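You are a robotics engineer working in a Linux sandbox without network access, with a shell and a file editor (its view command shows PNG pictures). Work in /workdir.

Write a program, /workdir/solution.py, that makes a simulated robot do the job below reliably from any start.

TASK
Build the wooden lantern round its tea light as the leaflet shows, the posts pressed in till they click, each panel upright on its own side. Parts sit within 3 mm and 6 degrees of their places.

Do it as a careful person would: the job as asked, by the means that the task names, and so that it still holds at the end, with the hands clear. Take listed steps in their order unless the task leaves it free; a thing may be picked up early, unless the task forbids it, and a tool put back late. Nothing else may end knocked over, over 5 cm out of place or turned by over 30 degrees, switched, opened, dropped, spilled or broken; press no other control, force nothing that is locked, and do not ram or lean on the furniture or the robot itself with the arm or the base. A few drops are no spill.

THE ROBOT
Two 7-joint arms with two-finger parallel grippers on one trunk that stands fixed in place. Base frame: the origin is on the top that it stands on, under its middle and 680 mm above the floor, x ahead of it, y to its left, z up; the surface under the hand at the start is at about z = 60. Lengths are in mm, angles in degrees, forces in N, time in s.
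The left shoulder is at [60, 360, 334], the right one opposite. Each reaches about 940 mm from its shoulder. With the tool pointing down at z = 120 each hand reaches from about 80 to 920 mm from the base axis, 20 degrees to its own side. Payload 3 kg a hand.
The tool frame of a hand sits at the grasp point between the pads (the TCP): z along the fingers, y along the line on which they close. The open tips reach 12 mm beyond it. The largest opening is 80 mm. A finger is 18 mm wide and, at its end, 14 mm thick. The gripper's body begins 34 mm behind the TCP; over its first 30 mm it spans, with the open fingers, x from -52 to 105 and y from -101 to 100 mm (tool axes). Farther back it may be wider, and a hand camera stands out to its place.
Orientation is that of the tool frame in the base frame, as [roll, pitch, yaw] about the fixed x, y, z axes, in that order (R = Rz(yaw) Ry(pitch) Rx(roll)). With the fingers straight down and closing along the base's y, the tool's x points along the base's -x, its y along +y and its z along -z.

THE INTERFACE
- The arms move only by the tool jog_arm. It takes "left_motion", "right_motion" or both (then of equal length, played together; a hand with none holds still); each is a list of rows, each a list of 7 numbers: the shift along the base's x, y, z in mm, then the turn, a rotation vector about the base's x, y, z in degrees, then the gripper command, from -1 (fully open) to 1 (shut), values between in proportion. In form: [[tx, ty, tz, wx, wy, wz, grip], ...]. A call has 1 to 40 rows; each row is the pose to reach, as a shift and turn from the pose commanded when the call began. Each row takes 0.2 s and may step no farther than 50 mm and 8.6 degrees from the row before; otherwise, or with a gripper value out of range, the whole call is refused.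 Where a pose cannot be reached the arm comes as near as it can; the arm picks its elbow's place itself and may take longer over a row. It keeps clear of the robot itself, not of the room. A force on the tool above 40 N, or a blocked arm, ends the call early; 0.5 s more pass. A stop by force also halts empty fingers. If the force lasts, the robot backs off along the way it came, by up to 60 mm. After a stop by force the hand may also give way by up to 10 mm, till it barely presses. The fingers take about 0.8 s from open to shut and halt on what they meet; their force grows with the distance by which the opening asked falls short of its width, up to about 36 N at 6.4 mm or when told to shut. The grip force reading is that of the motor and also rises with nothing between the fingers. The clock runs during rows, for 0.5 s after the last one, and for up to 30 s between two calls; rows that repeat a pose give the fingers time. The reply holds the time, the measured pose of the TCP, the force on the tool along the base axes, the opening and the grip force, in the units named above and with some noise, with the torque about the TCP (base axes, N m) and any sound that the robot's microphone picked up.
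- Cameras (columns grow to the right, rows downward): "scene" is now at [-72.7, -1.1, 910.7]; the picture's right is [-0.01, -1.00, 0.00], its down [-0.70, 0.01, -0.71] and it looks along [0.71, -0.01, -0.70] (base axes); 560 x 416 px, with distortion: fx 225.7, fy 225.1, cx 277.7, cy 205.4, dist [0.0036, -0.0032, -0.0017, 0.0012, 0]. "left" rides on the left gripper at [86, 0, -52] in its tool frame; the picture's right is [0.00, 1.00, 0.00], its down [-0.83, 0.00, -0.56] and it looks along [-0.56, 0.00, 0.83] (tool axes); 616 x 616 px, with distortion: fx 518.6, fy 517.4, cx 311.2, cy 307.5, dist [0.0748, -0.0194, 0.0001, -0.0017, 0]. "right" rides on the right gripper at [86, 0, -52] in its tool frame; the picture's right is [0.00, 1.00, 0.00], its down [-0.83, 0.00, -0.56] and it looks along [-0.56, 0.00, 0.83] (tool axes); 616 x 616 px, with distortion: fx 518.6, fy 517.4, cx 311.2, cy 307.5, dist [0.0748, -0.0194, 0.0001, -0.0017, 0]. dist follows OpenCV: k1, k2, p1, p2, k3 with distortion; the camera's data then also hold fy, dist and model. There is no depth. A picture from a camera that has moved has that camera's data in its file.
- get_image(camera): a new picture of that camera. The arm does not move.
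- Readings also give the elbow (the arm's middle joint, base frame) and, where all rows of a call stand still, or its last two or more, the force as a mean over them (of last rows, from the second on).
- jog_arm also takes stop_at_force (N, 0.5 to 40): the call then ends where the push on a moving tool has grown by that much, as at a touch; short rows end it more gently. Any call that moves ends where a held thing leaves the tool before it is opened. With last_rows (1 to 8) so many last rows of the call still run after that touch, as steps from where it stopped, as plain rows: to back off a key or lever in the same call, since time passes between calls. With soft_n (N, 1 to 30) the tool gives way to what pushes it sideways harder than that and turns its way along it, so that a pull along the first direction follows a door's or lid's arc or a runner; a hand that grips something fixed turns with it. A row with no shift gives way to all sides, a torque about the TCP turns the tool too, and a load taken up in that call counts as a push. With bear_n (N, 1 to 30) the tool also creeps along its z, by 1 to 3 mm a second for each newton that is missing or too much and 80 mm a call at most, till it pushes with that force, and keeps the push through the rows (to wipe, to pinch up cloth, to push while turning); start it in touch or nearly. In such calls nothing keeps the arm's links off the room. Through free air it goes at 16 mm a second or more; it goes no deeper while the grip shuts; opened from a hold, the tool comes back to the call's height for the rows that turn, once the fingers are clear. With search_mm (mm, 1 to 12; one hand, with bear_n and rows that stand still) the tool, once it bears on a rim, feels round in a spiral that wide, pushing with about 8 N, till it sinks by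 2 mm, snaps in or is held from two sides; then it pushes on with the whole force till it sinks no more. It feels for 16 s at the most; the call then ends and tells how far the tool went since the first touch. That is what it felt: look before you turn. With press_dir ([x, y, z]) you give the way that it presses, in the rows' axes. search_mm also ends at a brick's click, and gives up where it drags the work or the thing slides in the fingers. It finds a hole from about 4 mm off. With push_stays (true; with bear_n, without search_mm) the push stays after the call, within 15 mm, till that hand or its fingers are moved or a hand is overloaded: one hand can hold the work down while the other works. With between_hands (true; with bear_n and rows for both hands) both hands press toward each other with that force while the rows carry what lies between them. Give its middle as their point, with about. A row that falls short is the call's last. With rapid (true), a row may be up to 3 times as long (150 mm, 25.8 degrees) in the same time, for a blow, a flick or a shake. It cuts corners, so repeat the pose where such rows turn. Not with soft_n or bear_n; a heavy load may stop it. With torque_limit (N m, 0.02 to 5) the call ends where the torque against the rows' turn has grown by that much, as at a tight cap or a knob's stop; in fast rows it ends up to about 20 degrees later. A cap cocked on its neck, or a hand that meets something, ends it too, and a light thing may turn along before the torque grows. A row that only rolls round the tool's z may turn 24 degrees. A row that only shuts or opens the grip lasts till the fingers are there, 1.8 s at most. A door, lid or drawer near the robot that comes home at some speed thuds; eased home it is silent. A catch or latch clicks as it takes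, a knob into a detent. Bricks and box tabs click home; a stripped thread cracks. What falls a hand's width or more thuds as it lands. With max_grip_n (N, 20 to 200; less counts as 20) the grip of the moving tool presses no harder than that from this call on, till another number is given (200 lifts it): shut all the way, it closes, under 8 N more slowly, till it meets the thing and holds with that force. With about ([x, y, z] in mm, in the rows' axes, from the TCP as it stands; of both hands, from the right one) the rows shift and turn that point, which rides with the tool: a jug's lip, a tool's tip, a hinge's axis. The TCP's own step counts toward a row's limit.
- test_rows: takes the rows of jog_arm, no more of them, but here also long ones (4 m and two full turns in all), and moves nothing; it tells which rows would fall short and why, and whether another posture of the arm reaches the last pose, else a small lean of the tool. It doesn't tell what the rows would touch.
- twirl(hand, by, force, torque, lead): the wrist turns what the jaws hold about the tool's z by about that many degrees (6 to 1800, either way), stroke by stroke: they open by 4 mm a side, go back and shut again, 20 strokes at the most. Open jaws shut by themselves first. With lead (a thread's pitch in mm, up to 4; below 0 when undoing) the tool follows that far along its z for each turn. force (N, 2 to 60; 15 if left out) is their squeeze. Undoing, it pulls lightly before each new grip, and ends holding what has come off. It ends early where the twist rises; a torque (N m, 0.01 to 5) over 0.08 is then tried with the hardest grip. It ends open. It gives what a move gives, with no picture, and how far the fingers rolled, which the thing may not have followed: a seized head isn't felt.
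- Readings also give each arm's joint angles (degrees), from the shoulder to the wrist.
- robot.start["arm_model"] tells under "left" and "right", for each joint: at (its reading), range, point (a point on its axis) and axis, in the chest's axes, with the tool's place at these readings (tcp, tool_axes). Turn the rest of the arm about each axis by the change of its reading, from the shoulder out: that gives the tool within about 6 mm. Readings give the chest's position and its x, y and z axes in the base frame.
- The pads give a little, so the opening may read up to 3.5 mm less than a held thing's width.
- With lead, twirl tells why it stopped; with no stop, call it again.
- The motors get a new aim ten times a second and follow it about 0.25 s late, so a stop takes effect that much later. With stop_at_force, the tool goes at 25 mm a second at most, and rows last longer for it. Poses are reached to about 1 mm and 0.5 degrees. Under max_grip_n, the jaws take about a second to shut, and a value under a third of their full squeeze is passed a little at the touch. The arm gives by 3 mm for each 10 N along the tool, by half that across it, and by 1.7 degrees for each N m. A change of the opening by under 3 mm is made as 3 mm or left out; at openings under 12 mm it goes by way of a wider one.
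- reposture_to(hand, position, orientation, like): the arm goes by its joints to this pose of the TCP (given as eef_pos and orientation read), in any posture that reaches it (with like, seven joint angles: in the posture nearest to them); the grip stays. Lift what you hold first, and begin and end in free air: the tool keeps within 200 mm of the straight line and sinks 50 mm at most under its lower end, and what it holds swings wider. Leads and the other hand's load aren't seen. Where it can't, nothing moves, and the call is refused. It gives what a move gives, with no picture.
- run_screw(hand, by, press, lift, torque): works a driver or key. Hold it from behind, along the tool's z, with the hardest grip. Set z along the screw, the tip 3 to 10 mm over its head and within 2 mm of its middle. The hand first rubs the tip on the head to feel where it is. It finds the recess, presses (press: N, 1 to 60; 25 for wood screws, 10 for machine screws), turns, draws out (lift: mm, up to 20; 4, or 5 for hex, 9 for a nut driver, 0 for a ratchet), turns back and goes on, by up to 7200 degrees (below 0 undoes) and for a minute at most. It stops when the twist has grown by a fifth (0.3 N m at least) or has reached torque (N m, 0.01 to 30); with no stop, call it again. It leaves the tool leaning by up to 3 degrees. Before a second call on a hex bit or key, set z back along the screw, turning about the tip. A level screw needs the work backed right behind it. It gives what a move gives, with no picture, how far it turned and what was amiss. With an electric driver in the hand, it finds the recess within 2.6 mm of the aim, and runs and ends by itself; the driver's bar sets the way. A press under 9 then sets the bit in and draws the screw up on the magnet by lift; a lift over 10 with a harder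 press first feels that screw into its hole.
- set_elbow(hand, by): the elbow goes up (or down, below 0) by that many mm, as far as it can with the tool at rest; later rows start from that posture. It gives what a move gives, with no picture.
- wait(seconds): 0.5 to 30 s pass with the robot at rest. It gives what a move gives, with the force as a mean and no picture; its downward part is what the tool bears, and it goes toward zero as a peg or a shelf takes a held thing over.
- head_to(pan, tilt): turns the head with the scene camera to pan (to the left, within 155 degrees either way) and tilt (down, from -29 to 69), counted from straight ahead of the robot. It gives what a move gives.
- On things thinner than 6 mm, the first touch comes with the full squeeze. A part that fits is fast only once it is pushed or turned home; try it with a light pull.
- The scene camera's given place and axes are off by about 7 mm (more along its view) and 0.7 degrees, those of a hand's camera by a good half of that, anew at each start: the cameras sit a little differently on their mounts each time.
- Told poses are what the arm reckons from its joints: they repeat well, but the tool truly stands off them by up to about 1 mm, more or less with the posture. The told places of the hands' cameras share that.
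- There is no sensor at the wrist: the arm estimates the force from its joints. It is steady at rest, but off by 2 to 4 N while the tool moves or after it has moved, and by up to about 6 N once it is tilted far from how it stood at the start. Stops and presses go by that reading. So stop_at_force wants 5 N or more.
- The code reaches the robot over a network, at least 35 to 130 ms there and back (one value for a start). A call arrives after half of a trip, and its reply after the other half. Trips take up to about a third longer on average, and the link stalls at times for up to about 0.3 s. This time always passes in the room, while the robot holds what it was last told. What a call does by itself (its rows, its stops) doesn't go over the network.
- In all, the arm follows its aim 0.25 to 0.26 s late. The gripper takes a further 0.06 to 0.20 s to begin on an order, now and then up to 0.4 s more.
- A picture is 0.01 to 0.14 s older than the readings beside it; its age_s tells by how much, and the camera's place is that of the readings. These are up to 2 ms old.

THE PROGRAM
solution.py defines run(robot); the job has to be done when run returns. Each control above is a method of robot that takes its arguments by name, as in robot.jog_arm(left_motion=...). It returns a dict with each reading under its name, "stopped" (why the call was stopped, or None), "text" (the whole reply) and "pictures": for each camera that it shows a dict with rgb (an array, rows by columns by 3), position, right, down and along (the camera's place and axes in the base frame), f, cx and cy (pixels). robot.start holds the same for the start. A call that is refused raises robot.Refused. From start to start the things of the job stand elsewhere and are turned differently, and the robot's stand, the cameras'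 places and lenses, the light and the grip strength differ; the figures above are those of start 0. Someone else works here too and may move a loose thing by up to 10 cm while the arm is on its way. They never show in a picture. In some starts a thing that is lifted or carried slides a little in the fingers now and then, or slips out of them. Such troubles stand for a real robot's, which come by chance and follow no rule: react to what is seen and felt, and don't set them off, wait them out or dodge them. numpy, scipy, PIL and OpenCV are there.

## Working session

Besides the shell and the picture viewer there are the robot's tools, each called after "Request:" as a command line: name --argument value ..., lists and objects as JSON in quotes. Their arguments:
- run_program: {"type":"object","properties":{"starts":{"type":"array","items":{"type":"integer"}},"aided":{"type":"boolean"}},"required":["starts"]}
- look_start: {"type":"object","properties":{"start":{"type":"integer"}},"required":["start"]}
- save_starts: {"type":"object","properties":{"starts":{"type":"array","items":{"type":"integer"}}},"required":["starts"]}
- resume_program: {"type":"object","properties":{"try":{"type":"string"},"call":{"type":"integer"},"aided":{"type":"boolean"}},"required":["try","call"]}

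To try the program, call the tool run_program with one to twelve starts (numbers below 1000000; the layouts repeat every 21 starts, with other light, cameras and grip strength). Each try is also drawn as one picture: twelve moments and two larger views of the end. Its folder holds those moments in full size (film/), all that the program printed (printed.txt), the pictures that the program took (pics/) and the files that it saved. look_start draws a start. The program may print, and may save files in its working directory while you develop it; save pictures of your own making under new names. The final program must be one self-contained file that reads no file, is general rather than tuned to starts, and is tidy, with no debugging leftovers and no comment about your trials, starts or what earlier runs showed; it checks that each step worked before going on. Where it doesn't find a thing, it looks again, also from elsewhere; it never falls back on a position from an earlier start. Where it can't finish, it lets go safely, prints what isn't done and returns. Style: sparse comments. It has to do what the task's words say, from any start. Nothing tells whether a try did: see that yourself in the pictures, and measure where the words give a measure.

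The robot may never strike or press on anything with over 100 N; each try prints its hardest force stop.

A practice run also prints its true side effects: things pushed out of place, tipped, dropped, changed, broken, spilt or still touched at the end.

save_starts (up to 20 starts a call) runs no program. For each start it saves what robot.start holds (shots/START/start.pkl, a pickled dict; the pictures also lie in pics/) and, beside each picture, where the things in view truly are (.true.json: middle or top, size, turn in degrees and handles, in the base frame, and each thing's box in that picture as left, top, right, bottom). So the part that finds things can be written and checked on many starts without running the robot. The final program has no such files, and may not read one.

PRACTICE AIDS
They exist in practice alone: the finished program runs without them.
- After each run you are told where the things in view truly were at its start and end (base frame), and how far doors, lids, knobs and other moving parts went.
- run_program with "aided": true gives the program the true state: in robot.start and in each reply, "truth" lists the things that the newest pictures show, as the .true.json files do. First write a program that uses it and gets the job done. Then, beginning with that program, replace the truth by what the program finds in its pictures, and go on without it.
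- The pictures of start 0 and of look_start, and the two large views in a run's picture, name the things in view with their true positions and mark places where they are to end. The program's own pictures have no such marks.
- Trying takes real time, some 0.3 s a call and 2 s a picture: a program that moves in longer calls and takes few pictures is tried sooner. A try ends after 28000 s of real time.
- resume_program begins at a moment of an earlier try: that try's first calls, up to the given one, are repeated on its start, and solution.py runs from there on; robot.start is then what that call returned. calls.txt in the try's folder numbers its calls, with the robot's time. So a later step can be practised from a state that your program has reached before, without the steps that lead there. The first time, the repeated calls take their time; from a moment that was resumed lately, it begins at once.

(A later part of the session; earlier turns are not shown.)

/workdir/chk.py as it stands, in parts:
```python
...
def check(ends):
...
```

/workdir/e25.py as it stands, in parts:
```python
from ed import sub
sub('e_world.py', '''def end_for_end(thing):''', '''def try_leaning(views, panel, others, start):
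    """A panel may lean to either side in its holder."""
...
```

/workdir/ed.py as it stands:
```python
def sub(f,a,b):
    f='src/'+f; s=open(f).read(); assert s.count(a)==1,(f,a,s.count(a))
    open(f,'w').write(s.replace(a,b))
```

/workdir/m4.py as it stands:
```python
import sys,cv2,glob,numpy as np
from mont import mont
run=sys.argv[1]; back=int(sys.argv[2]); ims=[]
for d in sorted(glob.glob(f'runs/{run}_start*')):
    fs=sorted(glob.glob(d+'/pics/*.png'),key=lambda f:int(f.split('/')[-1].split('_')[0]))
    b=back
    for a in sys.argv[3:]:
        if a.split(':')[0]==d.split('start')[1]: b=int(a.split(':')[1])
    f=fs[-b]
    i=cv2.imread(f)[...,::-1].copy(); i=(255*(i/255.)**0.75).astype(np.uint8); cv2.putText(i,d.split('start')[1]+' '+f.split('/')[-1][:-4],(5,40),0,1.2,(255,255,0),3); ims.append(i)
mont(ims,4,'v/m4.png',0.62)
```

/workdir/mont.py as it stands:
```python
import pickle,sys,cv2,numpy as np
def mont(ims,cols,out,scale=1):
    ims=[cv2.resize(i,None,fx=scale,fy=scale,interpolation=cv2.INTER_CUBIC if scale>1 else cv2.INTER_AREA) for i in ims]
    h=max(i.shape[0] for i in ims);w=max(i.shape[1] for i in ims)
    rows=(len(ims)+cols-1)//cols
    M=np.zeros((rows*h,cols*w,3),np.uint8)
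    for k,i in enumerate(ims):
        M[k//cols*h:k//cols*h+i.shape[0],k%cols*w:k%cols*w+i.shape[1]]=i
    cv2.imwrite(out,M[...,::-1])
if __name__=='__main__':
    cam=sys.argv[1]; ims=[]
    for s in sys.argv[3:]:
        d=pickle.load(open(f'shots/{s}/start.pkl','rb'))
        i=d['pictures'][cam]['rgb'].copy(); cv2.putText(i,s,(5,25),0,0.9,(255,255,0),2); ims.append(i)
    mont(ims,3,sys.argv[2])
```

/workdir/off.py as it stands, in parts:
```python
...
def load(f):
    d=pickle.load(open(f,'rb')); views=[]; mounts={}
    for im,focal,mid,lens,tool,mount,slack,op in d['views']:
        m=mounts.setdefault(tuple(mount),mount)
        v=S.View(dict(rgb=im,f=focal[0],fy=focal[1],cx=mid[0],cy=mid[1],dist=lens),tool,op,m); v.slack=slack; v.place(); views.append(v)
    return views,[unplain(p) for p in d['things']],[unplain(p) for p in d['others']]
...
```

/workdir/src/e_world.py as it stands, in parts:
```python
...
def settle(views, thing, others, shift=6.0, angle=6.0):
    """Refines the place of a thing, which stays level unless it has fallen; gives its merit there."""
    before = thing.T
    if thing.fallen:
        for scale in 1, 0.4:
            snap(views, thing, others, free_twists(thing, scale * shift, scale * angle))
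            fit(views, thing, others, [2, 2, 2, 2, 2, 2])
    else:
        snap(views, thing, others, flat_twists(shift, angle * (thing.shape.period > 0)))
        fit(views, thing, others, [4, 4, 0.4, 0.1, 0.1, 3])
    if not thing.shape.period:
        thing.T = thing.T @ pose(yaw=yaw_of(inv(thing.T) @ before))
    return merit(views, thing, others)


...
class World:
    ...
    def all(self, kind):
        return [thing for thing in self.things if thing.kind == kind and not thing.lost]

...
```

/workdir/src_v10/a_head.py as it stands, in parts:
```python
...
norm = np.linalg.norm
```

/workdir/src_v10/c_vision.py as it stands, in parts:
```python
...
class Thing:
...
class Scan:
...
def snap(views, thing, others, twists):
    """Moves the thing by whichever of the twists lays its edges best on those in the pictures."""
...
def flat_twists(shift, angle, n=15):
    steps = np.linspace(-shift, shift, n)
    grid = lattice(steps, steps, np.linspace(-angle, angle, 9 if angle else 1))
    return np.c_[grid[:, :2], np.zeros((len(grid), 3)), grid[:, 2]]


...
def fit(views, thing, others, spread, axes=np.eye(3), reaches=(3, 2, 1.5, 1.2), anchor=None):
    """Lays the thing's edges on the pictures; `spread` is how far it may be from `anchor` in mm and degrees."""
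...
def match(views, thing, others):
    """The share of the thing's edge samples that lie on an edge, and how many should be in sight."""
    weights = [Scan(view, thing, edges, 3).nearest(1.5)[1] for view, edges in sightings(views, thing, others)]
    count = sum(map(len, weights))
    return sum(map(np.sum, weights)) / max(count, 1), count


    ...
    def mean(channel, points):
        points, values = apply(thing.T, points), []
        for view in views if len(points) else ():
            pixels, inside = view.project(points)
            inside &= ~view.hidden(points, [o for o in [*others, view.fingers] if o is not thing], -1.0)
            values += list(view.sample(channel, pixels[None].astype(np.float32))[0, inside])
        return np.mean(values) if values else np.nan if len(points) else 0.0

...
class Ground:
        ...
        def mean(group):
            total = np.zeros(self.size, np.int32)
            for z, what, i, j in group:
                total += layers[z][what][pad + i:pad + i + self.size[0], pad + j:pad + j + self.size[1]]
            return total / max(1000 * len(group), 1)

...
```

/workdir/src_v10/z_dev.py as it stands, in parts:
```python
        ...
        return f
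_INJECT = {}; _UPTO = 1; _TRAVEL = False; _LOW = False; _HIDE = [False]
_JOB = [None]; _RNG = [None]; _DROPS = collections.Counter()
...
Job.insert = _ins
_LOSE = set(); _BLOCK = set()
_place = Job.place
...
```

```bash
cd /workdir && cat > e27.py <<'E'
from ed import sub
sub('e_world.py', '''        if thing.fallen:
            fit(views[-1:]''', '''        if thing.fallen:  # the other hand may have found it, and the two disagree a little
            snap(views[-1:], thing, others, flat_twists(2.5, 0))
            fit(views[-1:]''')
E
python e27.py; python t47.py src 2>&1 | cut -c1-80 | sed -n '6,50p'; ls -d runs/*/ | sed 's/_start.*//' | uniq | tr '\n' ' '; echo; ls runs/*/k*_pick.pkl 2>/dev/null | sed 's/_start.*//' | uniq -c; cat kv.py | head -20
```

```text
found True lean 6.8 merit 0.74
039_start276 fir [375, 378, 381]
     track fir 0.7 183 [-0.6  0.3  0.2  0.1 -0.1 -0.6]
     track fir 0.73 183 [-0.   0.2  0.1  0.1 -0.1 -0.1]
     track fir 0.78 183 [-0.1 -0.5  0.  -0.1 -0.1 -0. ]
     lean 6.6
found True lean 6.6 merit 0.75
039_start276 fir [399, 402]
     track fir 0.78 165 [-0.5  0.6  0.2  0.3  0.2 -0.1]
     track fir 0.74 182 [ 0.4 -0.2  0.1 -0.1 -0.2  0. ]
     lean 6.7
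found True lean 6.9 merit 0.74
039_start276 fir [419, 422]
     track fir 0.72 183 [-0.4 -0.2  0.2  0.  -0.1  0.1]
     track fir 0.81 176 [ 0.4 -0.   0.2 -0.1 -0.3  0.1]
     lean 6.6
found True lean 6.5 merit 0.76
039_start276 fir [446, 449, 453]
     track fir 0.76 181 [ 1.  -0.9 -0.3  0.1  0.2  0.1]
     track fir 0.82 182 [ 0.4  0.2  0.3  0.  -0.1 -0.1]
     track fir 0.82 182 [-0.1  0.2  0.1 -0.  -0.1  0.1]
     lean 6.5
039_start276 house [488]
     track house 0.15 152 [ 6.3 -5.9 -0.   0.   0.  -4.1]
     !! the house is not where it was
     lean 0.1
found True lean 6.7 merit 0.8
039_start276 house [509]
     track house 0.84 152 [ 1.8 -1.   0.2  0.1 -0.1  0.1]
     lean 6.7
found True lean 6.5 merit 0.8
039_start276 house [530]
     track house 0.81 152 [ 1.7 -0.5 -0.   0.3  0.   0. ]
     lean 6.7
found True lean 6.8 merit 0.8
039_start276 house [551, 554, 557]
     track house 0.82 152 [ 1.6 -0.8 -0.   0.1 -0.1  0. ]
     track house 0.84 152 [ 0.  -0.8 -0.  -0.5 -0.2  0. ]
     track house 0.51 152 [-0.6  0.3  0.  -0.1 -0.5  1.6]
     lean 5.8
039_start268 fir [373, 377, 380]
     track fir 0.81 90 [ 1.   0.4 -0.6  0.  -0.   0.1]
     track fir 0.88 152 [ 0.4 -0.  -0.9 -0.   0.1 -0.1]
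     track fir 0.69 152 [ 0.1  0.  -0.1 -0.1  0.   0.2]
     lean 0.2
runs/002 runs/004 runs/005 runs/006 runs/007 runs/008 runs/009 runs/010 runs/011 runs/012 runs/013 runs/014 runs/015 runs/016 runs/017 runs/018 runs/019 runs/020 runs/021 runs/022 runs/023 runs/024 runs/025 runs/026 runs/027 runs/028 runs/029 runs/030 runs/031 runs/032 runs/033 runs/034 runs/035 runs/036 runs/037 runs/038 runs/039 
     20 runs/008
     62 runs/009
     64 runs/013
    178 runs/014
    222 runs/015
     99 runs/016
    185 runs/017
    344 runs/018
    237 runs/019
    225 runs/020
    233 runs/021
    279 runs/022
    164 runs/023
    251 runs/024
    145 runs/025
    179 runs/026
    268 runs/027
    365 runs/028
     33 runs/030
    354 runs/031
    362 runs/032
    201 runs/034
     39 runs/036
    131 runs/037
     51 runs/038
from off import *
# kv.py out scale run:k[:i,j] ...
ims=[]
for a in sys.argv[3:]:
    r,k,*idx=a.split(':'); f=glob.glob(f'runs/{r}/k{int(k):03d}_*.pkl')[0]
    views,things,others=load(f)
    for i in (eval(idx[0]+',') if idx else range(min(3,len(views)))): ims.append(draw(views[i],things if not os.environ.get('RAW') else [],things+others,float(sys.argv[2])))
n=3 if len(ims)>4 or len(ims)==3 else 2
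while len(ims)%n: ims.append(ims[0]*0)
cv2.imwrite(f'v/{sys.argv[1]}.png',np.vstack([np.hstack(ims[k:k+n]) for k in range(0,len(ims),n)])[...,::-1])
```

```bash
cd /workdir && sed -n '/^def load/,/^def /p' off.py | head -24; cat > t49.py <<'E'
from off import *
import off, multiprocessing as mp, re
G=vars(off); G['note']=lambda *a: None
def variant(kind,views,thing,others,shift):
    settle(views,thing,others,shift,shift)
    if kind>=1: snap(views[-1:],thing,others,flat_twists(2.5,0))
    fit(views[-1:],thing,others,[0.3]*6,reaches=(5,3,2,1.5))
    return match(views[-1:],thing,others)
seqs=[]
for d in sorted(glob.glob('runs/0[23]*')):
    fs=sorted(glob.glob(d+'/k*.pkl'))
    for i,f in enumerate(fs[:-3]):
        if f.endswith('close.pkl') and all(g.endswith('pick.pkl') for g in fs[i+1:i+4]): seqs.append(fs[i:i+4])
def one(seq):
    try:
        old,(t0,),_=load(seq[0]); P=[load(f) for f in seq[1:]]
        if P[0][1][0].kind!=t0.kind or norm(P[0][1][0].at-t0.at)>3: return None
        same=[np.allclose(v.mount,P[0][0][0].mount) for v in old]; out=[]; Ts=[]
        for k in (0,1):
            t=Thing(t0.kind,P[0][1][0].T); t.fallen=True; views=list(old); sh=[]
            for (v,_,o),s in zip(P,(6,2,1.5)):
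                views+=v; sh.append(variant(k,views,t,o,s)[0])
            out.append(sh); Ts.append(t.middle)
        return seq[0],t0.kind,np.mean(same),out,norm(Ts[1]-Ts[0])
    except Exception as e: return None
if __name__=='__main__':
    with mp.Pool(4) as p: R=[r for r in p.map(one,seqs) if r]
    S=np.array([r[3] for r in R]); same=np.array([r[2] for r in R]); print(len(seqs),len(R))
    for name,m in ('same hand',same>0.9),('mixed',(same>0.1)&(same<=0.9)),('other hand',same<=0.1):
        print(name,m.sum(),'old',S[m,0].mean(0).round(2),S[m,0].min().round(2),'new',S[m,1].mean(0).round(2),S[m,1].min().round(2),'moved max',max(r[4] for r,k in zip(R,m) if k).round(1))
    for r in R:
        if abs(r[3][0][2]-r[3][1][2])>0.12 or r[4]>1.5: print(r[0][5:25],r[1],round(r[2],1),np.round(r[3],2).tolist(),round(r[4],1))
E
time OMP_NUM_THREADS=1 python t49.py
```

```text
def load(f):
    d=pickle.load(open(f,'rb')); views=[]; mounts={}
    for im,focal,mid,lens,tool,mount,slack,op in d['views']:
        m=mounts.setdefault(tuple(mount),mount)
        v=S.View(dict(rgb=im,f=focal[0],fy=focal[1],cx=mid[0],cy=mid[1],dist=lens),tool,op,m); v.slack=slack; v.place(); views.append(v)
    return views,[unplain(p) for p in d['things']],[unplain(p) for p in d['others']]
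if __name__=='__main__':
    from multiprocessing import Pool
    with Pool(2) as p:
        for r in p.imap(dry,map(int,sys.argv[1:])): print(r,flush=True)
248 0Traceback (most recent call last):
  File "/workdir/t49.py", line 30, in <module>
    print(name,m.sum(),'old',S[m,0].mean(0).round(2),S[m,0].min().round(2),'new',S[m,1].mean(0).round(2),S[m,1].min().round(2),'moved max',max(r[4] for r,k in zip(R,m) if k).round(1))
                             ~^^^^^
IndexError: too many indices for array: array is 1-dimensional, but 2 were indexed

real	0m12.096s
user	0m7.612s
sys	0m4.193s
```

```bash
cd /workdir && head -8 off.py | cut -c1-200; sed -i 's/^G=vars(off).*/from solution import *\nfrom off import load/; s/S=np.array(\[r\[3\]/A=np.array([r[3]/; s/S\[m,/A[m,/g; s/except Exception as e: return None/except Exception as e: print(repr(e)); return None/' t49.py && time OMP_NUM_THREADS=1 python t49.py | tail -50
```

```text
from lib import *
class Fake:
    Refused=RuntimeError
    def __init__(s,st): s.start=dict(st)
def setq(job,arm,q):
    T=arm.chain.forward(np.array(q)[None])[0]; r=job.link.reply
    r[arm.hand+'_joint angles']=list(q); r[arm.hand+'_eef_pos']=list(T[:3,3]); r[arm.hand+'_orientation']=list(S.Rotation.from_matrix(T[:3,:3]).as_euler('xyz',degrees=True))
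def unplain(p):
248 161
same hand 81 old [0.84 0.82 0.8 ] 0.59 new [0.84 0.82 0.8 ] 0.61 moved max 1.8
mixed 49 old [0.82 0.81 0.78] 0.58 new [0.82 0.81 0.78] 0.58 moved max 1.0
other hand 31 old [0.84 0.82 0.81] 0.48 new [0.85 0.83 0.81] 0.64 moved max 2.3
023_start38/k026_clo post 0.0 [[0.78, 0.74, 0.75], [0.78, 0.74, 0.67]] 2.3
031_start80/k070_clo post 1.0 [[0.86, 0.81, 0.76], [0.86, 0.82, 0.74]] 1.8
038_start17/k070_clo tea light 0.0 [[0.67, 0.58, 0.48], [0.75, 0.7, 0.66]] 1.0
real	4m14.507s
user	8m6.941s
sys	0m6.327s
```

```bash
cd /workdir && cp solution.py solution_run039.py && sed -i "s/^_INJECT = {}; _UPTO = 1;/_INJECT = {}; _UPTO = 99;/; s/^_LOSE = set(); _BLOCK = set()/_LOSE = set(); _BLOCK = {'fir', 'house', 'star'}/" src/z_dev.py && grep -n "^_INJECT\|^_LOSE" src/z_dev.py && ./build.sh
```

```text
70:_INJECT = {}; _UPTO = 99; _TRAVEL = False; _LOW = False; _HIDE = [False]
83:_LOSE = set(); _BLOCK = {'fir', 'house', 'star'}
2342 solution.py
```

Request:
run_program --starts '[3,10,17]' --aided true

```text
start 3: the program ran to its end; ended at 924 s after 632 calls; force stops 0; side effects: none; picture: runs/040_start3/film.png
truly, at the start (base frame, mm): lantern base middle [197.0, -19.0, 6.0], turned -132.0 degrees; battery tea light middle [402.0, -55.0, 18.0], turned -21.0 degrees; fir panel middle [423.0, -222.0, 49.0], turned -122.0 degrees; house panel middle [367.0, -310.0, 49.0], turned -122.0 degrees; star panel middle [367.0, 234.0, 49.0], turned -83.0 degrees; heart panel middle [379.0, 131.0, 49.0], turned -83.0 degrees; lantern roof middle [218.0, -228.0, 17.0], turned -103.0 degrees; corner post middle [166.0, 205.0, 58.0], turned -101.0 degrees; corner post middle [225.0, 194.0, 58.0], turned -101.0 degrees; corner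 post middle [155.0, 146.0, 58.0], turned -101.0 degrees; corner post middle [214.0, 135.0, 58.0], turned -101.0 degrees; panel holder middle [373.0, 183.0, 11.0], turned -83.0 degrees; letter t type middle [355.0, 360.0, 12.0], turned -97.0 degrees; leaflet middle [609.0, -70.0, 133.0], turned -90.0 degrees; brass heart middle [367.0, 420.0, 12.0], turned -86.0 degrees; letter e type middle [255.0, 350.0, 12.0], turned -81.0 degrees
truly, at the end (base frame, mm): lantern base middle [196.0, -21.0, 6.0], turned -132.0 degrees; star panel middle [165.0, 7.0, 57.0], turned -132.0 degrees; lantern roof middle [196.0, -21.0, 119.0], turned -132.0 degrees; corner post middle [256.0, -18.0, 57.0], turned -42.0 degrees; corner post middle [193.0, 38.0, 57.0], turned -42.0 degrees; corner post middle [199.0, -80.0, 57.0], turned -42.0 degrees; corner post middle [137.0, -24.0, 57.0], turned 48.0 degrees; leaflet middle [544.0, 600.0, 133.0], turned -90.0 degrees
Setback: injected block.
Setback: the fir is not where it was.
Setback: injected block.
Setback: injected block.
Setback: the roof is not where it was.
The lantern is built.

start 10: the program ran to its end; ended at 1085 s after 699 calls; force stops 0; side effects: none; picture: runs/040_start10/film.png
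truly, at the start (base frame, mm): lantern base middle [200.0, -96.0, 6.0], turned -47.0 degrees; battery tea light middle [568.0, -330.0, 18.0], turned -103.0 degrees; fir panel middle [411.0, -226.0, 49.0], turned -91.0 degrees; house panel middle [409.0, -330.0, 49.0], turned -91.0 degrees; star panel middle [366.0, 190.0, 49.0], turned -84.0 degrees; heart panel middle [377.0, 86.0, 49.0], turned -84.0 degrees; lantern roof middle [274.0, -354.0, 17.0], turned 67.0 degrees; corner post middle [203.0, 194.0, 58.0], turned -93.0 degrees; corner post middle [263.0, 191.0, 58.0], turned -93.0 degrees; corner post middle [200.0, 134.0, 58.0], turned -93.0 degrees; corner post middle [259.0, 131.0, 58.0], turned -93.0 degrees; leaflet middle [592.0, -26.0, 133.0], turned -95.0 degrees; panel holder middle [371.0, 138.0, 11.0], turned -84.0 degrees; panel holder middle [410.0, -278.0, 11.0], turned -91.0 degrees; letter t type middle [355.0, 360.0, 12.0], turned -97.0 degrees; post holder middle [231.0, 162.0, 11.0], turned -93.0 degrees
truly, at the end (base frame, mm): lantern base middle [331.0, -55.0, 6.0], turned -43.0 degrees; fir panel middle [303.0, -86.0, 57.0], turned -42.0 degrees; star panel middle [300.0, -27.0, 57.0], turned -133.0 degrees; heart panel middle [360.0, -24.0, 57.0], turned -43.0 degrees; lantern roof middle [331.0, -54.0, 119.0], turned 47.0 degrees; corner post middle [391.0, -52.0, 57.0], turned -42.0 degrees; corner post middle [334.0, -114.0, 57.0], turned -42.0 degrees; corner post middle [329.0, 5.0, 57.0], turned -132.0 degrees; corner post middle [272.0, -57.0, 57.0], turned -43.0 degrees; leaflet middle [544.0, 600.0, 133.0], turned -90.0 degrees
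Setback: injected block.
Setback: injected block.
Setback: the house is not where it was.
Setback: injected block.
Setback: the roof slipped out of the fingers.
The lantern is built.

start 17: the program ran to its end; ended at 927 s after 667 calls; force stops 0; side effects: none; picture: runs/040_start17/film.png
truly, at the start (base frame, mm): lantern base middle [856.0, 55.0, 66.0], turned 142.0 degrees; battery tea light middle [644.0, 31.0, 78.0], turned 56.0 degrees; fir panel middle [631.0, 144.0, 109.0], turned 86.0 degrees; house panel middle [638.0, 248.0, 109.0], turned 86.0 degrees; star panel middle [632.0, -233.0, 109.0], turned 91.0 degrees; heart panel middle [630.0, -129.0, 109.0], turned 91.0 degrees; lantern roof middle [835.0, 289.0, 77.0], turned -99.0 degrees; corner post middle [787.0, -173.0, 118.0], turned 106.0 degrees; corner post middle [730.0, -191.0, 118.0], turned 106.0 degrees; corner post middle [770.0, -116.0, 118.0], turned 106.0 degrees; corner post middle [713.0, -133.0, 118.0], turned 106.0 degrees; panel holder middle [634.0, 196.0, 71.0], turned 86.0 degrees; panel holder middle [631.0, -181.0, 71.0], turned 91.0 degrees; leaflet middle [469.0, 12.0, 193.0], turned 93.0 degrees; post holder middle [750.0, -153.0, 71.0], turned 106.0 degrees; letter t type middle [695.0, -410.0, 72.0], turned 83.0 degrees
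truly, at the end (base frame, mm): lantern base middle [657.0, -5.0, 66.0], turned 152.0 degrees; house panel middle [620.0, 14.0, 117.0], turned 62.0 degrees; heart panel middle [638.0, -42.0, 117.0], turned 152.0 degrees; lantern roof middle [657.0, -5.0, 179.0], turned -118.0 degrees; corner post middle [674.0, -62.0, 117.0], turned 152.0 degrees; corner post middle [714.0, 12.0, 117.0], turned 152.0 degrees; corner post middle [639.0, 52.0, 117.0], turned 62.0 degrees; corner post middle [600.0, -22.0, 117.0], turned -118.0 degrees; leaflet middle [506.0, -650.0, 193.0], turned 90.0 degrees
Setback: the tea light is not where it was.
Setback: injected block.
Setback: injected block.
Setback: injected block.
The lantern is built.
```

```bash
cd /workdir && sed -i "s/_BLOCK = {'fir', 'house', 'star'}/_BLOCK = set()/" src/z_dev.py && cp -r src src_v11 && ./build.sh final && awk 'length>120' solution.py | wc -l; grep -nE 'note\(|keep\(|traceback|pickle|truth|_INJECT' solution.py; diff solution.py solution_run039.py; md5sum solution.py
```

```text
2210 solution.py
0
1020,1021c1020
<         if thing.fallen:  # the other hand may have found it, and the two disagree a little
<             snap(views[-1:], thing, others, flat_twists(2.5, 0))
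---
>         if thing.fallen:
1790d1788
<         thing.fallen |= thing.kind in PANELS and self.planner.setbacks > 1  # it may lean in its holder
eb26e858d0dc73bddb1558ec533d8f54  solution.py
```

Request:
run_program --starts '[255,256,257,258,259,260,261,262,263,264,265,266]'

```text
start 255: the program ran to its end; ended at 601 s after 462 calls; force stops 1, the hardest at 40 N; side effects: none; picture: runs/041_start255/film.png
truly, at the start (base frame, mm): lantern base middle [197.0, -19.0, 6.0], turned -132.0 degrees; battery tea light middle [402.0, -55.0, 18.0], turned -21.0 degrees; fir panel middle [423.0, -222.0, 49.0], turned -122.0 degrees; house panel middle [367.0, -310.0, 49.0], turned -122.0 degrees; star panel middle [367.0, 234.0, 49.0], turned -83.0 degrees; heart panel middle [379.0, 131.0, 49.0], turned -83.0 degrees; lantern roof middle [218.0, -228.0, 17.0], turned -103.0 degrees; corner post middle [166.0, 205.0, 58.0], turned -101.0 degrees; corner post middle [225.0, 194.0, 58.0], turned -101.0 degrees; corner post middle [155.0, 146.0, 58.0], turned -101.0 degrees; corner post middle [214.0, 135.0, 58.0], turned -101.0 degrees; leaflet middle [609.0, -70.0, 133.0], turned -90.0 degrees; panel holder middle [395.0, -266.0, 11.0], turned -122.0 degrees; panel holder middle [373.0, 183.0, 11.0], turned -83.0 degrees; letter t type middle [355.0, 360.0, 12.0], turned -97.0 degrees; brass heart middle [367.0, 420.0, 12.0], turned -86.0 degrees
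truly, at the end (base frame, mm): lantern base middle [196.0, -22.0, 6.0], turned -132.0 degrees; house panel middle [227.0, -50.0, 57.0], turned -132.0 degrees; star panel middle [165.0, 6.0, 57.0], turned -133.0 degrees; lantern roof middle [196.0, -22.0, 119.0], turned 138.0 degrees; corner post middle [255.0, -19.0, 57.0], turned -41.0 degrees; corner post middle [193.0, 38.0, 57.0], turned -132.0 degrees; corner post middle [198.0, -81.0, 57.0], turned -43.0 degrees; corner post middle [136.0, -24.0, 57.0], turned 48.0 degrees; leaflet middle [544.0, 600.0, 133.0], turned -90.0 degrees
The lantern is built.

start 256: the program ran to its end; ended at 686 s after 498 calls; force stops 0; side effects: none; picture: runs/041_start256/film.png
truly, at the start (base frame, mm): lantern base middle [253.0, -35.0, 6.0], turned 78.0 degrees; battery tea light middle [445.0, -28.0, 18.0], turned -86.0 degrees; fir panel middle [387.0, -196.0, 49.0], turned -106.0 degrees; house panel middle [358.0, -296.0, 49.0], turned -106.0 degrees; star panel middle [367.0, 225.0, 49.0], turned -78.0 degrees; heart panel middle [389.0, 124.0, 49.0], turned -78.0 degrees; lantern roof middle [182.0, -210.0, 17.0], turned 165.0 degrees; corner post middle [211.0, 183.0, 58.0], turned -82.0 degrees; corner post middle [270.0, 191.0, 58.0], turned -82.0 degrees; corner post middle [219.0, 124.0, 58.0], turned -82.0 degrees; corner post middle [278.0, 132.0, 58.0], turned -82.0 degrees; leaflet middle [594.0, -69.0, 133.0], turned -85.0 degrees; panel holder middle [372.0, -246.0, 11.0], turned -106.0 degrees; panel holder middle [378.0, 174.0, 11.0], turned -78.0 degrees; letter t type middle [355.0, 360.0, 12.0], turned -97.0 degrees; brass heart middle [367.0, 420.0, 12.0], turned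 -86.0 degrees
truly, at the end (base frame, mm): lantern base middle [253.0, -37.0, 6.0], turned 78.0 degrees; fir panel middle [212.0, -28.0, 57.0], turned -102.0 degrees; heart panel middle [294.0, -47.0, 57.0], turned -102.0 degrees; lantern roof middle [253.0, -37.0, 119.0], turned 168.0 degrees; corner post middle [303.0, -5.0, 57.0], turned -103.0 degrees; corner post middle [285.0, -87.0, 57.0], turned -13.0 degrees; corner post middle [221.0, 13.0, 57.0], turned 168.0 degrees; corner post middle [203.0, -69.0, 57.0], turned -12.0 degrees; leaflet middle [544.0, 600.0, 133.0], turned -90.0 degrees
Setback: the post has slid in the fingers.
The lantern is built.

start 257: the program ran to its end; ended at 654 s after 510 calls; force stops 0; side effects: none; picture: runs/041_start257/film.png
truly, at the start (base frame, mm): lantern base middle [308.0, -84.0, 6.0], turned 84.0 degrees; battery tea light middle [437.0, -86.0, 18.0], turned 117.0 degrees; fir panel middle [438.0, -237.0, 49.0], turned -102.0 degrees; house panel middle [416.0, -339.0, 49.0], turned -102.0 degrees; star panel middle [450.0, 139.0, 49.0], turned -91.0 degrees; heart panel middle [449.0, 35.0, 49.0], turned -91.0 degrees; lantern roof middle [162.0, -208.0, 17.0], turned 91.0 degrees; corner post middle [261.0, 93.0, 58.0], turned -70.0 degrees; corner post middle [318.0, 113.0, 58.0], turned -70.0 degrees; corner post middle [282.0, 36.0, 58.0], turned -70.0 degrees; corner post middle [339.0, 57.0, 58.0], turned -70.0 degrees; leaflet middle [604.0, -79.0, 133.0], turned -88.0 degrees; panel holder middle [450.0, 87.0, 11.0], turned -91.0 degrees; post holder middle [300.0, 75.0, 11.0], turned -70.0 degrees; panel holder middle [427.0, -288.0, 11.0], turned -102.0 degrees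; letter t type middle [355.0, 360.0, 12.0], turned -97.0 degrees
truly, at the end (base frame, mm): lantern base middle [310.0, -86.0, 6.0], turned 84.0 degrees; fir panel middle [352.0, -91.0, 57.0], turned -96.0 degrees; heart panel middle [269.0, -82.0, 57.0], turned -96.0 degrees; lantern roof middle [310.0, -87.0, 119.0], turned -6.0 degrees; corner post middle [356.0, -49.0, 57.0], turned -96.0 degrees; corner post middle [347.0, -133.0, 57.0], turned -96.0 degrees; corner post middle [264.0, -124.0, 57.0], turned -96.0 degrees; corner post middle [273.0, -40.0, 57.0], turned -97.0 degrees; leaflet middle [544.0, 600.0, 133.0], turned -90.0 degrees
Setback: the post slipped out of the fingers.
The lantern is built.

start 258: the program ran to its end; ended at 626 s after 463 calls; force stops 0; side effects: none; picture: runs/041_start258/film.png
truly, at the start (base frame, mm): lantern base middle [291.0, -85.0, 6.0], turned -44.0 degrees; battery tea light middle [416.0, -6.0, 18.0], turned -106.0 degrees; fir panel middle [423.0, -249.0, 49.0], turned -94.0 degrees; house panel middle [416.0, -353.0, 49.0], turned -94.0 degrees; star panel middle [341.0, 224.0, 49.0], turned -84.0 degrees; heart panel middle [352.0, 120.0, 49.0], turned -84.0 degrees; lantern roof middle [259.0, -265.0, 17.0], turned -110.0 degrees; corner post middle [131.0, 176.0, 58.0], turned -80.0 degrees; corner post middle [190.0, 186.0, 58.0], turned -80.0 degrees; corner post middle [141.0, 117.0, 58.0], turned -80.0 degrees; corner post middle [200.0, 127.0, 58.0], turned -80.0 degrees; leaflet middle [592.0, -143.0, 133.0], turned -88.0 degrees; panel holder middle [419.0, -301.0, 11.0], turned -94.0 degrees; panel holder middle [346.0, 172.0, 11.0], turned -84.0 degrees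; letter t type middle [355.0, 360.0, 12.0], turned -97.0 degrees; brass heart middle [367.0, 420.0, 12.0], turned -86.0 degrees
truly, at the end (base frame, mm): lantern base middle [289.0, -88.0, 6.0], turned -45.0 degrees; star panel middle [259.0, -59.0, 57.0], turned -135.0 degrees; lantern roof middle [289.0, -88.0, 119.0], turned -44.0 degrees; corner post middle [289.0, -28.0, 57.0], turned -45.0 degrees; corner post middle [349.0, -87.0, 57.0], turned 45.0 degrees; corner post middle [230.0, -88.0, 57.0], turned -45.0 degrees; corner post middle [290.0, -147.0, 57.0], turned -44.0 degrees; leaflet middle [544.0, 600.0, 133.0], turned -90.0 degrees
The lantern is built.

start 259: the program ran to its end; ended at 695 s after 502 calls; force stops 0; side effects: none; picture: runs/041_start259/film.png
truly, at the start (base frame, mm): lantern base middle [242.0, -59.0, 6.0], turned 45.0 degrees; battery tea light middle [461.0, -47.0, 18.0], turned -107.0 degrees; fir panel middle [431.0, -227.0, 49.0], turned -111.0 degrees; house panel middle [394.0, -324.0, 49.0], turned -111.0 degrees; star panel middle [395.0, 168.0, 49.0], turned -67.0 degrees; heart panel middle [436.0, 73.0, 49.0], turned -67.0 degrees; lantern roof middle [250.0, -256.0, 17.0], turned -43.0 degrees; corner post middle [230.0, 202.0, 58.0], turned -91.0 degrees; corner post middle [290.0, 201.0, 58.0], turned -91.0 degrees; corner post middle [229.0, 142.0, 58.0], turned -91.0 degrees; corner post middle [289.0, 141.0, 58.0], turned -91.0 degrees; panel holder middle [413.0, -276.0, 11.0], turned -111.0 degrees; leaflet middle [614.0, -60.0, 133.0], turned -90.0 degrees; panel holder middle [416.0, 121.0, 11.0], turned -67.0 degrees; letter t type middle [355.0, 360.0, 12.0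], turned -97.0 degrees; brass heart middle [367.0, 420.0, 12.0], turned -86.0 degrees
truly, at the end (base frame, mm): lantern base middle [245.0, -59.0, 6.0], turned 43.0 degrees; fir panel middle [216.0, -28.0, 57.0], turned -137.0 degrees; house panel middle [214.0, -87.0, 57.0], turned -47.0 degrees; lantern roof middle [245.0, -59.0, 119.0], turned -47.0 degrees; corner post middle [247.0, 0.0, 57.0], turned -137.0 degrees; corner post middle [304.0, -61.0, 57.0], turned -137.0 degrees; corner post middle [186.0, -57.0, 57.0], turned -48.0 degrees; corner post middle [243.0, -118.0, 57.0], turned -137.0 degrees; leaflet middle [544.0, 600.0, 133.0], turned -90.0 degrees
Setback: the post slipped out of the fingers.
The lantern is built.

start 260: the program ran to its end; ended at 670 s after 469 calls; force stops 0; side effects: none; picture: runs/041_start260/film.png
truly, at the start (base frame, mm): lantern base middle [206.0, -33.0, 6.0], turned -35.0 degrees; battery tea light middle [251.0, -377.0, 18.0], turned 43.0 degrees; fir panel middle [429.0, -194.0, 49.0], turned -90.0 degrees; house panel middle [429.0, -298.0, 49.0], turned -90.0 degrees; star panel middle [415.0, 243.0, 49.0], turned -92.0 degrees; heart panel middle [412.0, 139.0, 49.0], turned -92.0 degrees; lantern roof middle [212.0, -220.0, 17.0], turned 132.0 degrees; corner post middle [250.0, 155.0, 58.0], turned -79.0 degrees; corner post middle [309.0, 167.0, 58.0], turned -79.0 degrees; corner post middle [262.0, 96.0, 58.0], turned -79.0 degrees; corner post middle [321.0, 108.0, 58.0], turned -79.0 degrees; panel holder middle [429.0, -246.0, 11.0], turned -90.0 degrees; leaflet middle [591.0, -28.0, 133.0], turned -94.0 degrees; panel holder middle [413.0, 191.0, 11.0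], turned -92.0 degrees; letter t type middle [355.0, 360.0, 12.0], turned -97.0 degrees; brass heart middle [367.0, 420.0, 12.0], turned -86.0 degrees
truly, at the end (base frame, mm): lantern base middle [208.0, -34.0, 6.0], turned -34.0 degrees; house panel middle [243.0, -58.0, 57.0], turned -125.0 degrees; star panel middle [173.0, -11.0, 57.0], turned -124.0 degrees; lantern roof middle [208.0, -34.0, 119.0], turned 56.0 degrees; corner post middle [266.0, -23.0, 57.0], turned -125.0 degrees; corner post middle [197.0, 24.0, 57.0], turned -34.0 degrees; corner post middle [150.0, -45.0, 57.0], turned -34.0 degrees; corner post middle [219.0, -93.0, 57.0], turned -124.0 degrees; leaflet middle [544.0, 600.0, 133.0], turned -90.0 degrees
The lantern is built.

start 261: the program ran to its end; ended at 701 s after 506 calls; force stops 0; side effects: none; picture: runs/041_start261/film.png
truly, at the start (base frame, mm): lantern base middle [235.0, -38.0, 6.0], turned 94.0 degrees; battery tea light middle [390.0, -72.0, 18.0], turned 71.0 degrees; fir panel middle [435.0, -213.0, 49.0], turned -90.0 degrees; house panel middle [435.0, -317.0, 49.0], turned -90.0 degrees; star panel middle [406.0, 246.0, 49.0], turned -91.0 degrees; heart panel middle [404.0, 142.0, 49.0], turned -91.0 degrees; lantern roof middle [195.0, -225.0, 17.0], turned 81.0 degrees; corner post middle [230.0, 184.0, 58.0], turned -54.0 degrees; corner post middle [278.0, 220.0, 58.0], turned -54.0 degrees; corner post middle [265.0, 136.0, 58.0], turned -54.0 degrees; corner post middle [314.0, 172.0, 58.0], turned -54.0 degrees; leaflet middle [606.0, -181.0, 133.0], turned -89.0 degrees; panel holder middle [405.0, 194.0, 11.0], turned -91.0 degrees; panel holder middle [435.0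, -265.0, 11.0], turned -90.0 degrees; letter t type middle [355.0, 360.0, 12.0], turned -97.0 degrees; leaflet middle [544.0, 600.0, 133.0], turned -90.0 degrees
truly, at the end (base frame, mm): lantern base middle [237.0, -41.0, 6.0], turned 93.0 degrees; fir panel middle [195.0, -43.0, 57.0], turned -87.0 degrees; heart panel middle [279.0, -39.0, 57.0], turned -87.0 degrees; lantern roof middle [237.0, -41.0, 119.0], turned 3.0 degrees; corner post middle [193.0, -1.0, 57.0], turned -87.0 degrees; corner post middle [277.0, 3.0, 57.0], turned -87.0 degrees; corner post middle [198.0, -85.0, 57.0], turned 1.0 degrees; corner post middle [281.0, -81.0, 57.0], turned 3.0 degrees; leaflet middle [544.0, 600.0, 133.0], turned -90.0 degrees
Setback: the roof slipped out of the fingers.
The lantern is built.

start 262: the program ran to its end; ended at 703 s after 493 calls; force stops 0; side effects: none; picture: runs/041_start262/film.png
truly, at the start (base frame, mm): lantern base middle [200.0, -97.0, 6.0], turned -47.0 degrees; battery tea light middle [568.0, -330.0, 18.0], turned -103.0 degrees; fir panel middle [411.0, -227.0, 49.0], turned -91.0 degrees; house panel middle [409.0, -331.0, 49.0], turned -91.0 degrees; star panel middle [366.0, 190.0, 49.0], turned -84.0 degrees; heart panel middle [377.0, 86.0, 49.0], turned -84.0 degrees; lantern roof middle [274.0, -354.0, 17.0], turned 67.0 degrees; corner post middle [203.0, 194.0, 58.0], turned -93.0 degrees; corner post middle [263.0, 191.0, 58.0], turned -93.0 degrees; corner post middle [200.0, 134.0, 58.0], turned -93.0 degrees; corner post middle [260.0, 131.0, 58.0], turned -93.0 degrees; leaflet middle [592.0, -27.0, 133.0], turned -95.0 degrees; panel holder middle [410.0, -279.0, 11.0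], turned -91.0 degrees; panel holder middle [371.0, 138.0, 11.0], turned -84.0 degrees
truly, at the end (base frame, mm): lantern base middle [369.0, -65.0, 6.0], turned -47.0 degrees; fir panel middle [341.0, -34.0, 57.0], turned -137.0 degrees; house panel middle [339.0, -94.0, 57.0], turned -47.0 degrees; star panel middle [401.0, -37.0, 57.0], turned -47.0 degrees; lantern roof middle [369.0, -65.0, 119.0], turned 43.0 degrees; corner post middle [371.0, -6.0, 57.0], turned -47.0 degrees; corner post middle [367.0, -124.0, 57.0], turned -137.0 degrees; corner post middle [429.0, -67.0, 57.0], turned -137.0 degrees; corner post middle [310.0, -63.0, 57.0], turned -137.0 degrees; leaflet middle [544.0, 600.0, 133.0], turned -90.0 degrees
The lantern is built.

start 263: the program ran to its end; ended at 636 s after 468 calls; force stops 0; side effects: none; picture: runs/041_start263/film.png
truly, at the start (base frame, mm): lantern base middle [254.0, -21.0, 6.0], turned -117.0 degrees; battery tea light middle [440.0, -18.0, 18.0], turned -92.0 degrees; fir panel middle [416.0, -154.0, 49.0], turned -75.0 degrees; house panel middle [442.0, -254.0, 49.0], turned -75.0 degrees; star panel middle [418.0, 225.0, 49.0], turned -76.0 degrees; heart panel middle [443.0, 124.0, 49.0], turned -76.0 degrees; lantern roof middle [276.0, -285.0, 17.0], turned 67.0 degrees; corner post middle [218.0, 183.0, 58.0], turned -56.0 degrees; corner post middle [268.0, 216.0, 58.0], turned -56.0 degrees; corner post middle [251.0, 133.0, 58.0], turned -56.0 degrees; corner post middle [301.0, 166.0, 58.0], turned -56.0 degrees; leaflet middle [604.0, -117.0, 133.0], turned -88.0 degrees; panel holder middle [429.0, -204.0, 11.0], turned -75.0 degrees; panel holder middle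 [430.0, 175.0, 11.0], turned -76.0 degrees; letter t type middle [355.0, 360.0, 12.0], turned -97.0 degrees; brass heart middle [367.0, 420.0, 12.0], turned -86.0 degrees
truly, at the end (base frame, mm): lantern base middle [255.0, -21.0, 6.0], turned -117.0 degrees; star panel middle [218.0, -1.0, 57.0], turned -117.0 degrees; lantern roof middle [255.0, -21.0, 119.0], turned 153.0 degrees; corner post middle [237.0, 36.0, 57.0], turned -27.0 degrees; corner post middle [311.0, -2.0, 57.0], turned -27.0 degrees; corner post middle [273.0, -77.0, 57.0], turned -27.0 degrees; corner post middle [198.0, -39.0, 57.0], turned -27.0 degrees; leaflet middle [544.0, 600.0, 133.0], turned -90.0 degrees
The lantern is built.

start 264: the program ran to its end; ended at 668 s after 507 calls; force stops 0; side effects: none; picture: runs/041_start264/film.png
truly, at the start (base frame, mm): lantern base middle [269.0, -97.0, 6.0], turned 19.0 degrees; battery tea light middle [436.0, -100.0, 18.0], turned -171.0 degrees; fir panel middle [419.0, -192.0, 49.0], turned -81.0 degrees; house panel middle [435.0, -295.0, 49.0], turned -81.0 degrees; star panel middle [368.0, 196.0, 49.0], turned -60.0 degrees; heart panel middle [420.0, 106.0, 49.0], turned -60.0 degrees; lantern roof middle [265.0, -317.0, 17.0], turned -121.0 degrees; corner post middle [166.0, 178.0, 58.0], turned -92.0 degrees; corner post middle [226.0, 176.0, 58.0], turned -92.0 degrees; corner post middle [163.0, 118.0, 58.0], turned -92.0 degrees; corner post middle [223.0, 116.0, 58.0], turned -92.0 degrees; leaflet middle [614.0, -60.0, 133.0], turned -90.0 degrees; panel holder middle [427.0, -243.0, 11.0], turned -81.0 degrees; panel holder middle [394.0, 151.0, 11.0], turned -60.0 degrees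; letter t type middle [355.0, 360.0, 12.0], turned -97.0 degrees
truly, at the end (base frame, mm): lantern base middle [270.0, -97.0, 6.0], turned 21.0 degrees; fir panel middle [231.0, -111.0, 57.0], turned -69.0 degrees; house panel middle [285.0, -136.0, 57.0], turned -160.0 degrees; lantern roof middle [270.0, -97.0, 119.0], turned 110.0 degrees; corner post middle [295.0, -42.0, 57.0], turned 21.0 degrees; corner post middle [216.0, -72.0, 57.0], turned -70.0 degrees; corner post middle [324.0, -121.0, 57.0], turned -69.0 degrees; corner post middle [246.0, -151.0, 57.0], turned 21.0 degrees; leaflet middle [544.0, 600.0, 133.0], turned -90.0 degrees
Setback: the post slipped out of the fingers.
The lantern is built.

start 265: the program ran to its end; ended at 698 s after 511 calls; force stops 0; side effects: none; picture: runs/041_start265/film.png
truly, at the start (base frame, mm): lantern base middle [171.0, -4.0, 6.0], turned -178.0 degrees; battery tea light middle [293.0, -83.0, 18.0], turned 10.0 degrees; fir panel middle [441.0, -253.0, 49.0], turned -92.0 degrees; house panel middle [438.0, -357.0, 49.0], turned -92.0 degrees; star panel middle [411.0, 118.0, 49.0], turned -117.0 degrees; heart panel middle [363.0, 26.0, 49.0], turned -117.0 degrees; lantern roof middle [215.0, -214.0, 17.0], turned 123.0 degrees; corner post middle [198.0, 214.0, 58.0], turned -95.0 degrees; corner post middle [258.0, 209.0, 58.0], turned -95.0 degrees; corner post middle [193.0, 154.0, 58.0], turned -95.0 degrees; corner post middle [253.0, 149.0, 58.0], turned -95.0 degrees; leaflet middle [590.0, -9.0, 133.0], turned -91.0 degrees; panel holder middle [387.0, 72.0, 11.0], turned -117.0 degrees; letter t type middle [355.0, 360.0, 12.0], turned -97.0 degrees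; panel holder middle [440.0, -305.0, 11.0], turned -92.0 degrees; brass heart middle [367.0, 420.0, 12.0], turned -86.0 degrees
truly, at the end (base frame, mm): lantern base middle [245.0, -4.0, 6.0], turned -176.0 degrees; star panel middle [204.0, -7.0, 57.0], turned -86.0 degrees; lantern roof middle [246.0, -4.0, 119.0], turned -176.0 degrees; corner post middle [284.0, 41.0, 57.0], turned -85.0 degrees; corner post middle [290.0, -43.0, 57.0], turned -85.0 degrees; corner post middle [200.0, 35.0, 57.0], turned -175.0 degrees; corner post middle [207.0, -49.0, 57.0], turned 4.0 degrees; leaflet middle [544.0, 600.0, 133.0], turned -90.0 degrees
Setback: the tea light is not where it was.
The lantern is built.

start 266: the program ran to its end; ended at 652 s after 491 calls; force stops 0; side effects: none; picture: runs/041_start266/film.png
truly, at the start (base frame, mm): lantern base middle [338.0, -58.0, 6.0], turned 176.0 degrees; battery tea light middle [130.0, -29.0, 18.0], turned -132.0 degrees; fir panel middle [445.0, -196.0, 49.0], turned -90.0 degrees; house panel middle [445.0, -300.0, 49.0], turned -90.0 degrees; star panel middle [379.0, 192.0, 49.0], turned -111.0 degrees; heart panel middle [342.0, 95.0, 49.0], turned -111.0 degrees; lantern roof middle [232.0, -268.0, 17.0], turned -25.0 degrees; corner post middle [132.0, 121.0, 58.0], turned -74.0 degrees; corner post middle [190.0, 137.0, 58.0], turned -74.0 degrees; corner post middle [148.0, 63.0, 58.0], turned -74.0 degrees; corner post middle [206.0, 79.0, 58.0], turned -74.0 degrees; panel holder middle [445.0, -248.0, 11.0], turned -90.0 degrees; leaflet middle [594.0, -88.0, 133.0], turned -91.0 degrees; panel holder middle [360.0, 144.0, 11.0], turned -111.0 degrees; letter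 t type middle [355.0, 360.0, 12.0], turned -97.0 degrees; brass heart middle [367.0, 420.0, 12.0], turned -86.0 degrees
truly, at the end (base frame, mm): lantern base middle [337.0, -58.0, 6.0], turned 175.0 degrees; fir panel middle [295.0, -55.0, 57.0], turned -95.0 degrees; heart panel middle [379.0, -62.0, 57.0], turned -95.0 degrees; lantern roof middle [337.0, -58.0, 119.0], turned -95.0 degrees; corner post middle [299.0, -13.0, 57.0], turned -95.0 degrees; corner post middle [292.0, -97.0, 57.0], turned -4.0 degrees; corner post middle [382.0, -20.0, 57.0], turned -95.0 degrees; corner post middle [375.0, -104.0, 57.0], turned -95.0 degrees; leaflet middle [544.0, 600.0, 133.0], turned -90.0 degrees
Setback: the fir is not where it was.
The lantern is built.
```

```bash
cd /workdir && cat > chk2.py <<'E'
from chk import check
check({
255:"base 196,-22,6,-132; house 227,-50,57,-132; star 165,6,57,-133; roof 196,-22,119,138; post 255,-19,57,-41; post 193,38,57,-132; post 198,-81,57,-43; post 136,-24,57,48",
256:"base 253,-37,6,78; fir 212,-28,57,-102; heart 294,-47,57,-102; roof 253,-37,119,168; post 303,-5,57,-103; post 285,-87,57,-13; post 221,13,57,168; post 203,-69,57,-12",
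257:"base 310,-86,6,84; fir 352,-91,57,-96; heart 269,-82,57,-96; roof 310,-87,119,-6; post 356,-49,57,-96; post 347,-133,57,-96; post 264,-124,57,-96; post 273,-40,57,-97",
258:"base 289,-88,6,-45; star 259,-59,57,-135; roof 289,-88,119,-44; post 289,-28,57,-45; post 349,-87,57,45; post 230,-88,57,-45; post 290,-147,57,-44",
259:"base 245,-59,6,43; fir 216,-28,57,-137; house 214,-87,57,-47; roof 245,-59,119,-47; post 247,0,57,-137; post 304,-61,57,-137; post 186,-57,57,-48; post 243,-118,57,-137",
260:"base 208,-34,6,-34; house 243,-58,57,-125; star 173,-11,57,-124; roof 208,-34,119,56; post 266,-23,57,-125; post 197,24,57,-34; post 150,-45,57,-34; post 219,-93,57,-124",
261:"base 237,-41,6,93; fir 195,-43,57,-87; heart 279,-39,57,-87; roof 237,-41,119,3; post 193,-1,57,-87; post 277,3,57,-87; post 198,-85,57,1; post 281,-81,57,3",
262:"base 369,-65,6,-47; fir 341,-34,57,-137; house 339,-94,57,-47; star 401,-37,57,-47; roof 369,-65,119,43; post 371,-6,57,-47; post 367,-124,57,-137; post 429,-67,57,-137; post 310,-63,57,-137",
263:"base 255,-21,6,-117; star 218,-1,57,-117; roof 255,-21,119,153; post 237,36,57,-27; post 311,-2,57,-27; post 273,-77,57,-27; post 198,-39,57,-27",
264:"base 270,-97,6,21; fir 231,-111,57,-69; house 285,-136,57,-160; roof 270,-97,119,110; post 295,-42,57,21; post 216,-72,57,-70; post 324,-121,57,-69; post 246,-151,57,21",
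265:"base 245,-4,6,-176; star 204,-7,57,-86; roof 246,-4,119,-176; post 284,41,57,-85; post 290,-43,57,-85; post 200,35,57,-175; post 207,-49,57,4",
266:"base 337,-58,6,175; fir 295,-55,57,-95; heart 379,-62,57,-95; roof 337,-58,119,-95; post 299,-13,57,-95; post 292,-97,57,-4; post 382,-20,57,-95; post 375,-104,57,-95"})
E
python chk2.py; sed -i "s/mont(ims,4,'v\/m4.png',0.62)/mont(ims,4,'v\/m4.png',0.5)/" m4.py; python m4.py 041 8 261:18; grep -v -E ' s (jog_arm|wait|get_image|reposture_to)$' runs/041_start255/calls.txt | head -5; md5sum solution.py runs/041_start266/solution.py
```

```text
255 worst 1.3 mm 1 deg order ok {'house': 1, 'star': 3}
256 worst 1.3 mm 1 deg order ok {'fir': 1, 'heart': 3}
257 worst 1.0 mm 1 deg order ok {'fir': 3, 'heart': 1}
258 worst 1.2 mm 1 deg order ok {'star': 2}
259 worst 0.7 mm 1 deg order ok {'fir': 1, 'house': 2}
260 worst 0.8 mm 1 deg order ok {'house': 0, 'star': 2}
261 worst 0.8 mm 2 deg order ok {'fir': 1, 'heart': 3}
262 worst 1.4 mm 0 deg order ok {'fir': 2, 'house': 3, 'star': 1}
263 worst 1.0 mm 0 deg order ok {'star': 3}
264 worst 1.1 mm 1 deg order ok {'fir': 2, 'house': 3}
265 worst 1.0 mm 1 deg order ok {'star': 0}
266 worst 1.0 mm 1 deg order ok {'fir': 0, 'heart': 2}
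eb26e858d0dc73bddb1558ec533d8f54  solution.py
eb26e858d0dc73bddb1558ec533d8f54  runs/041_start266/solution.py
```

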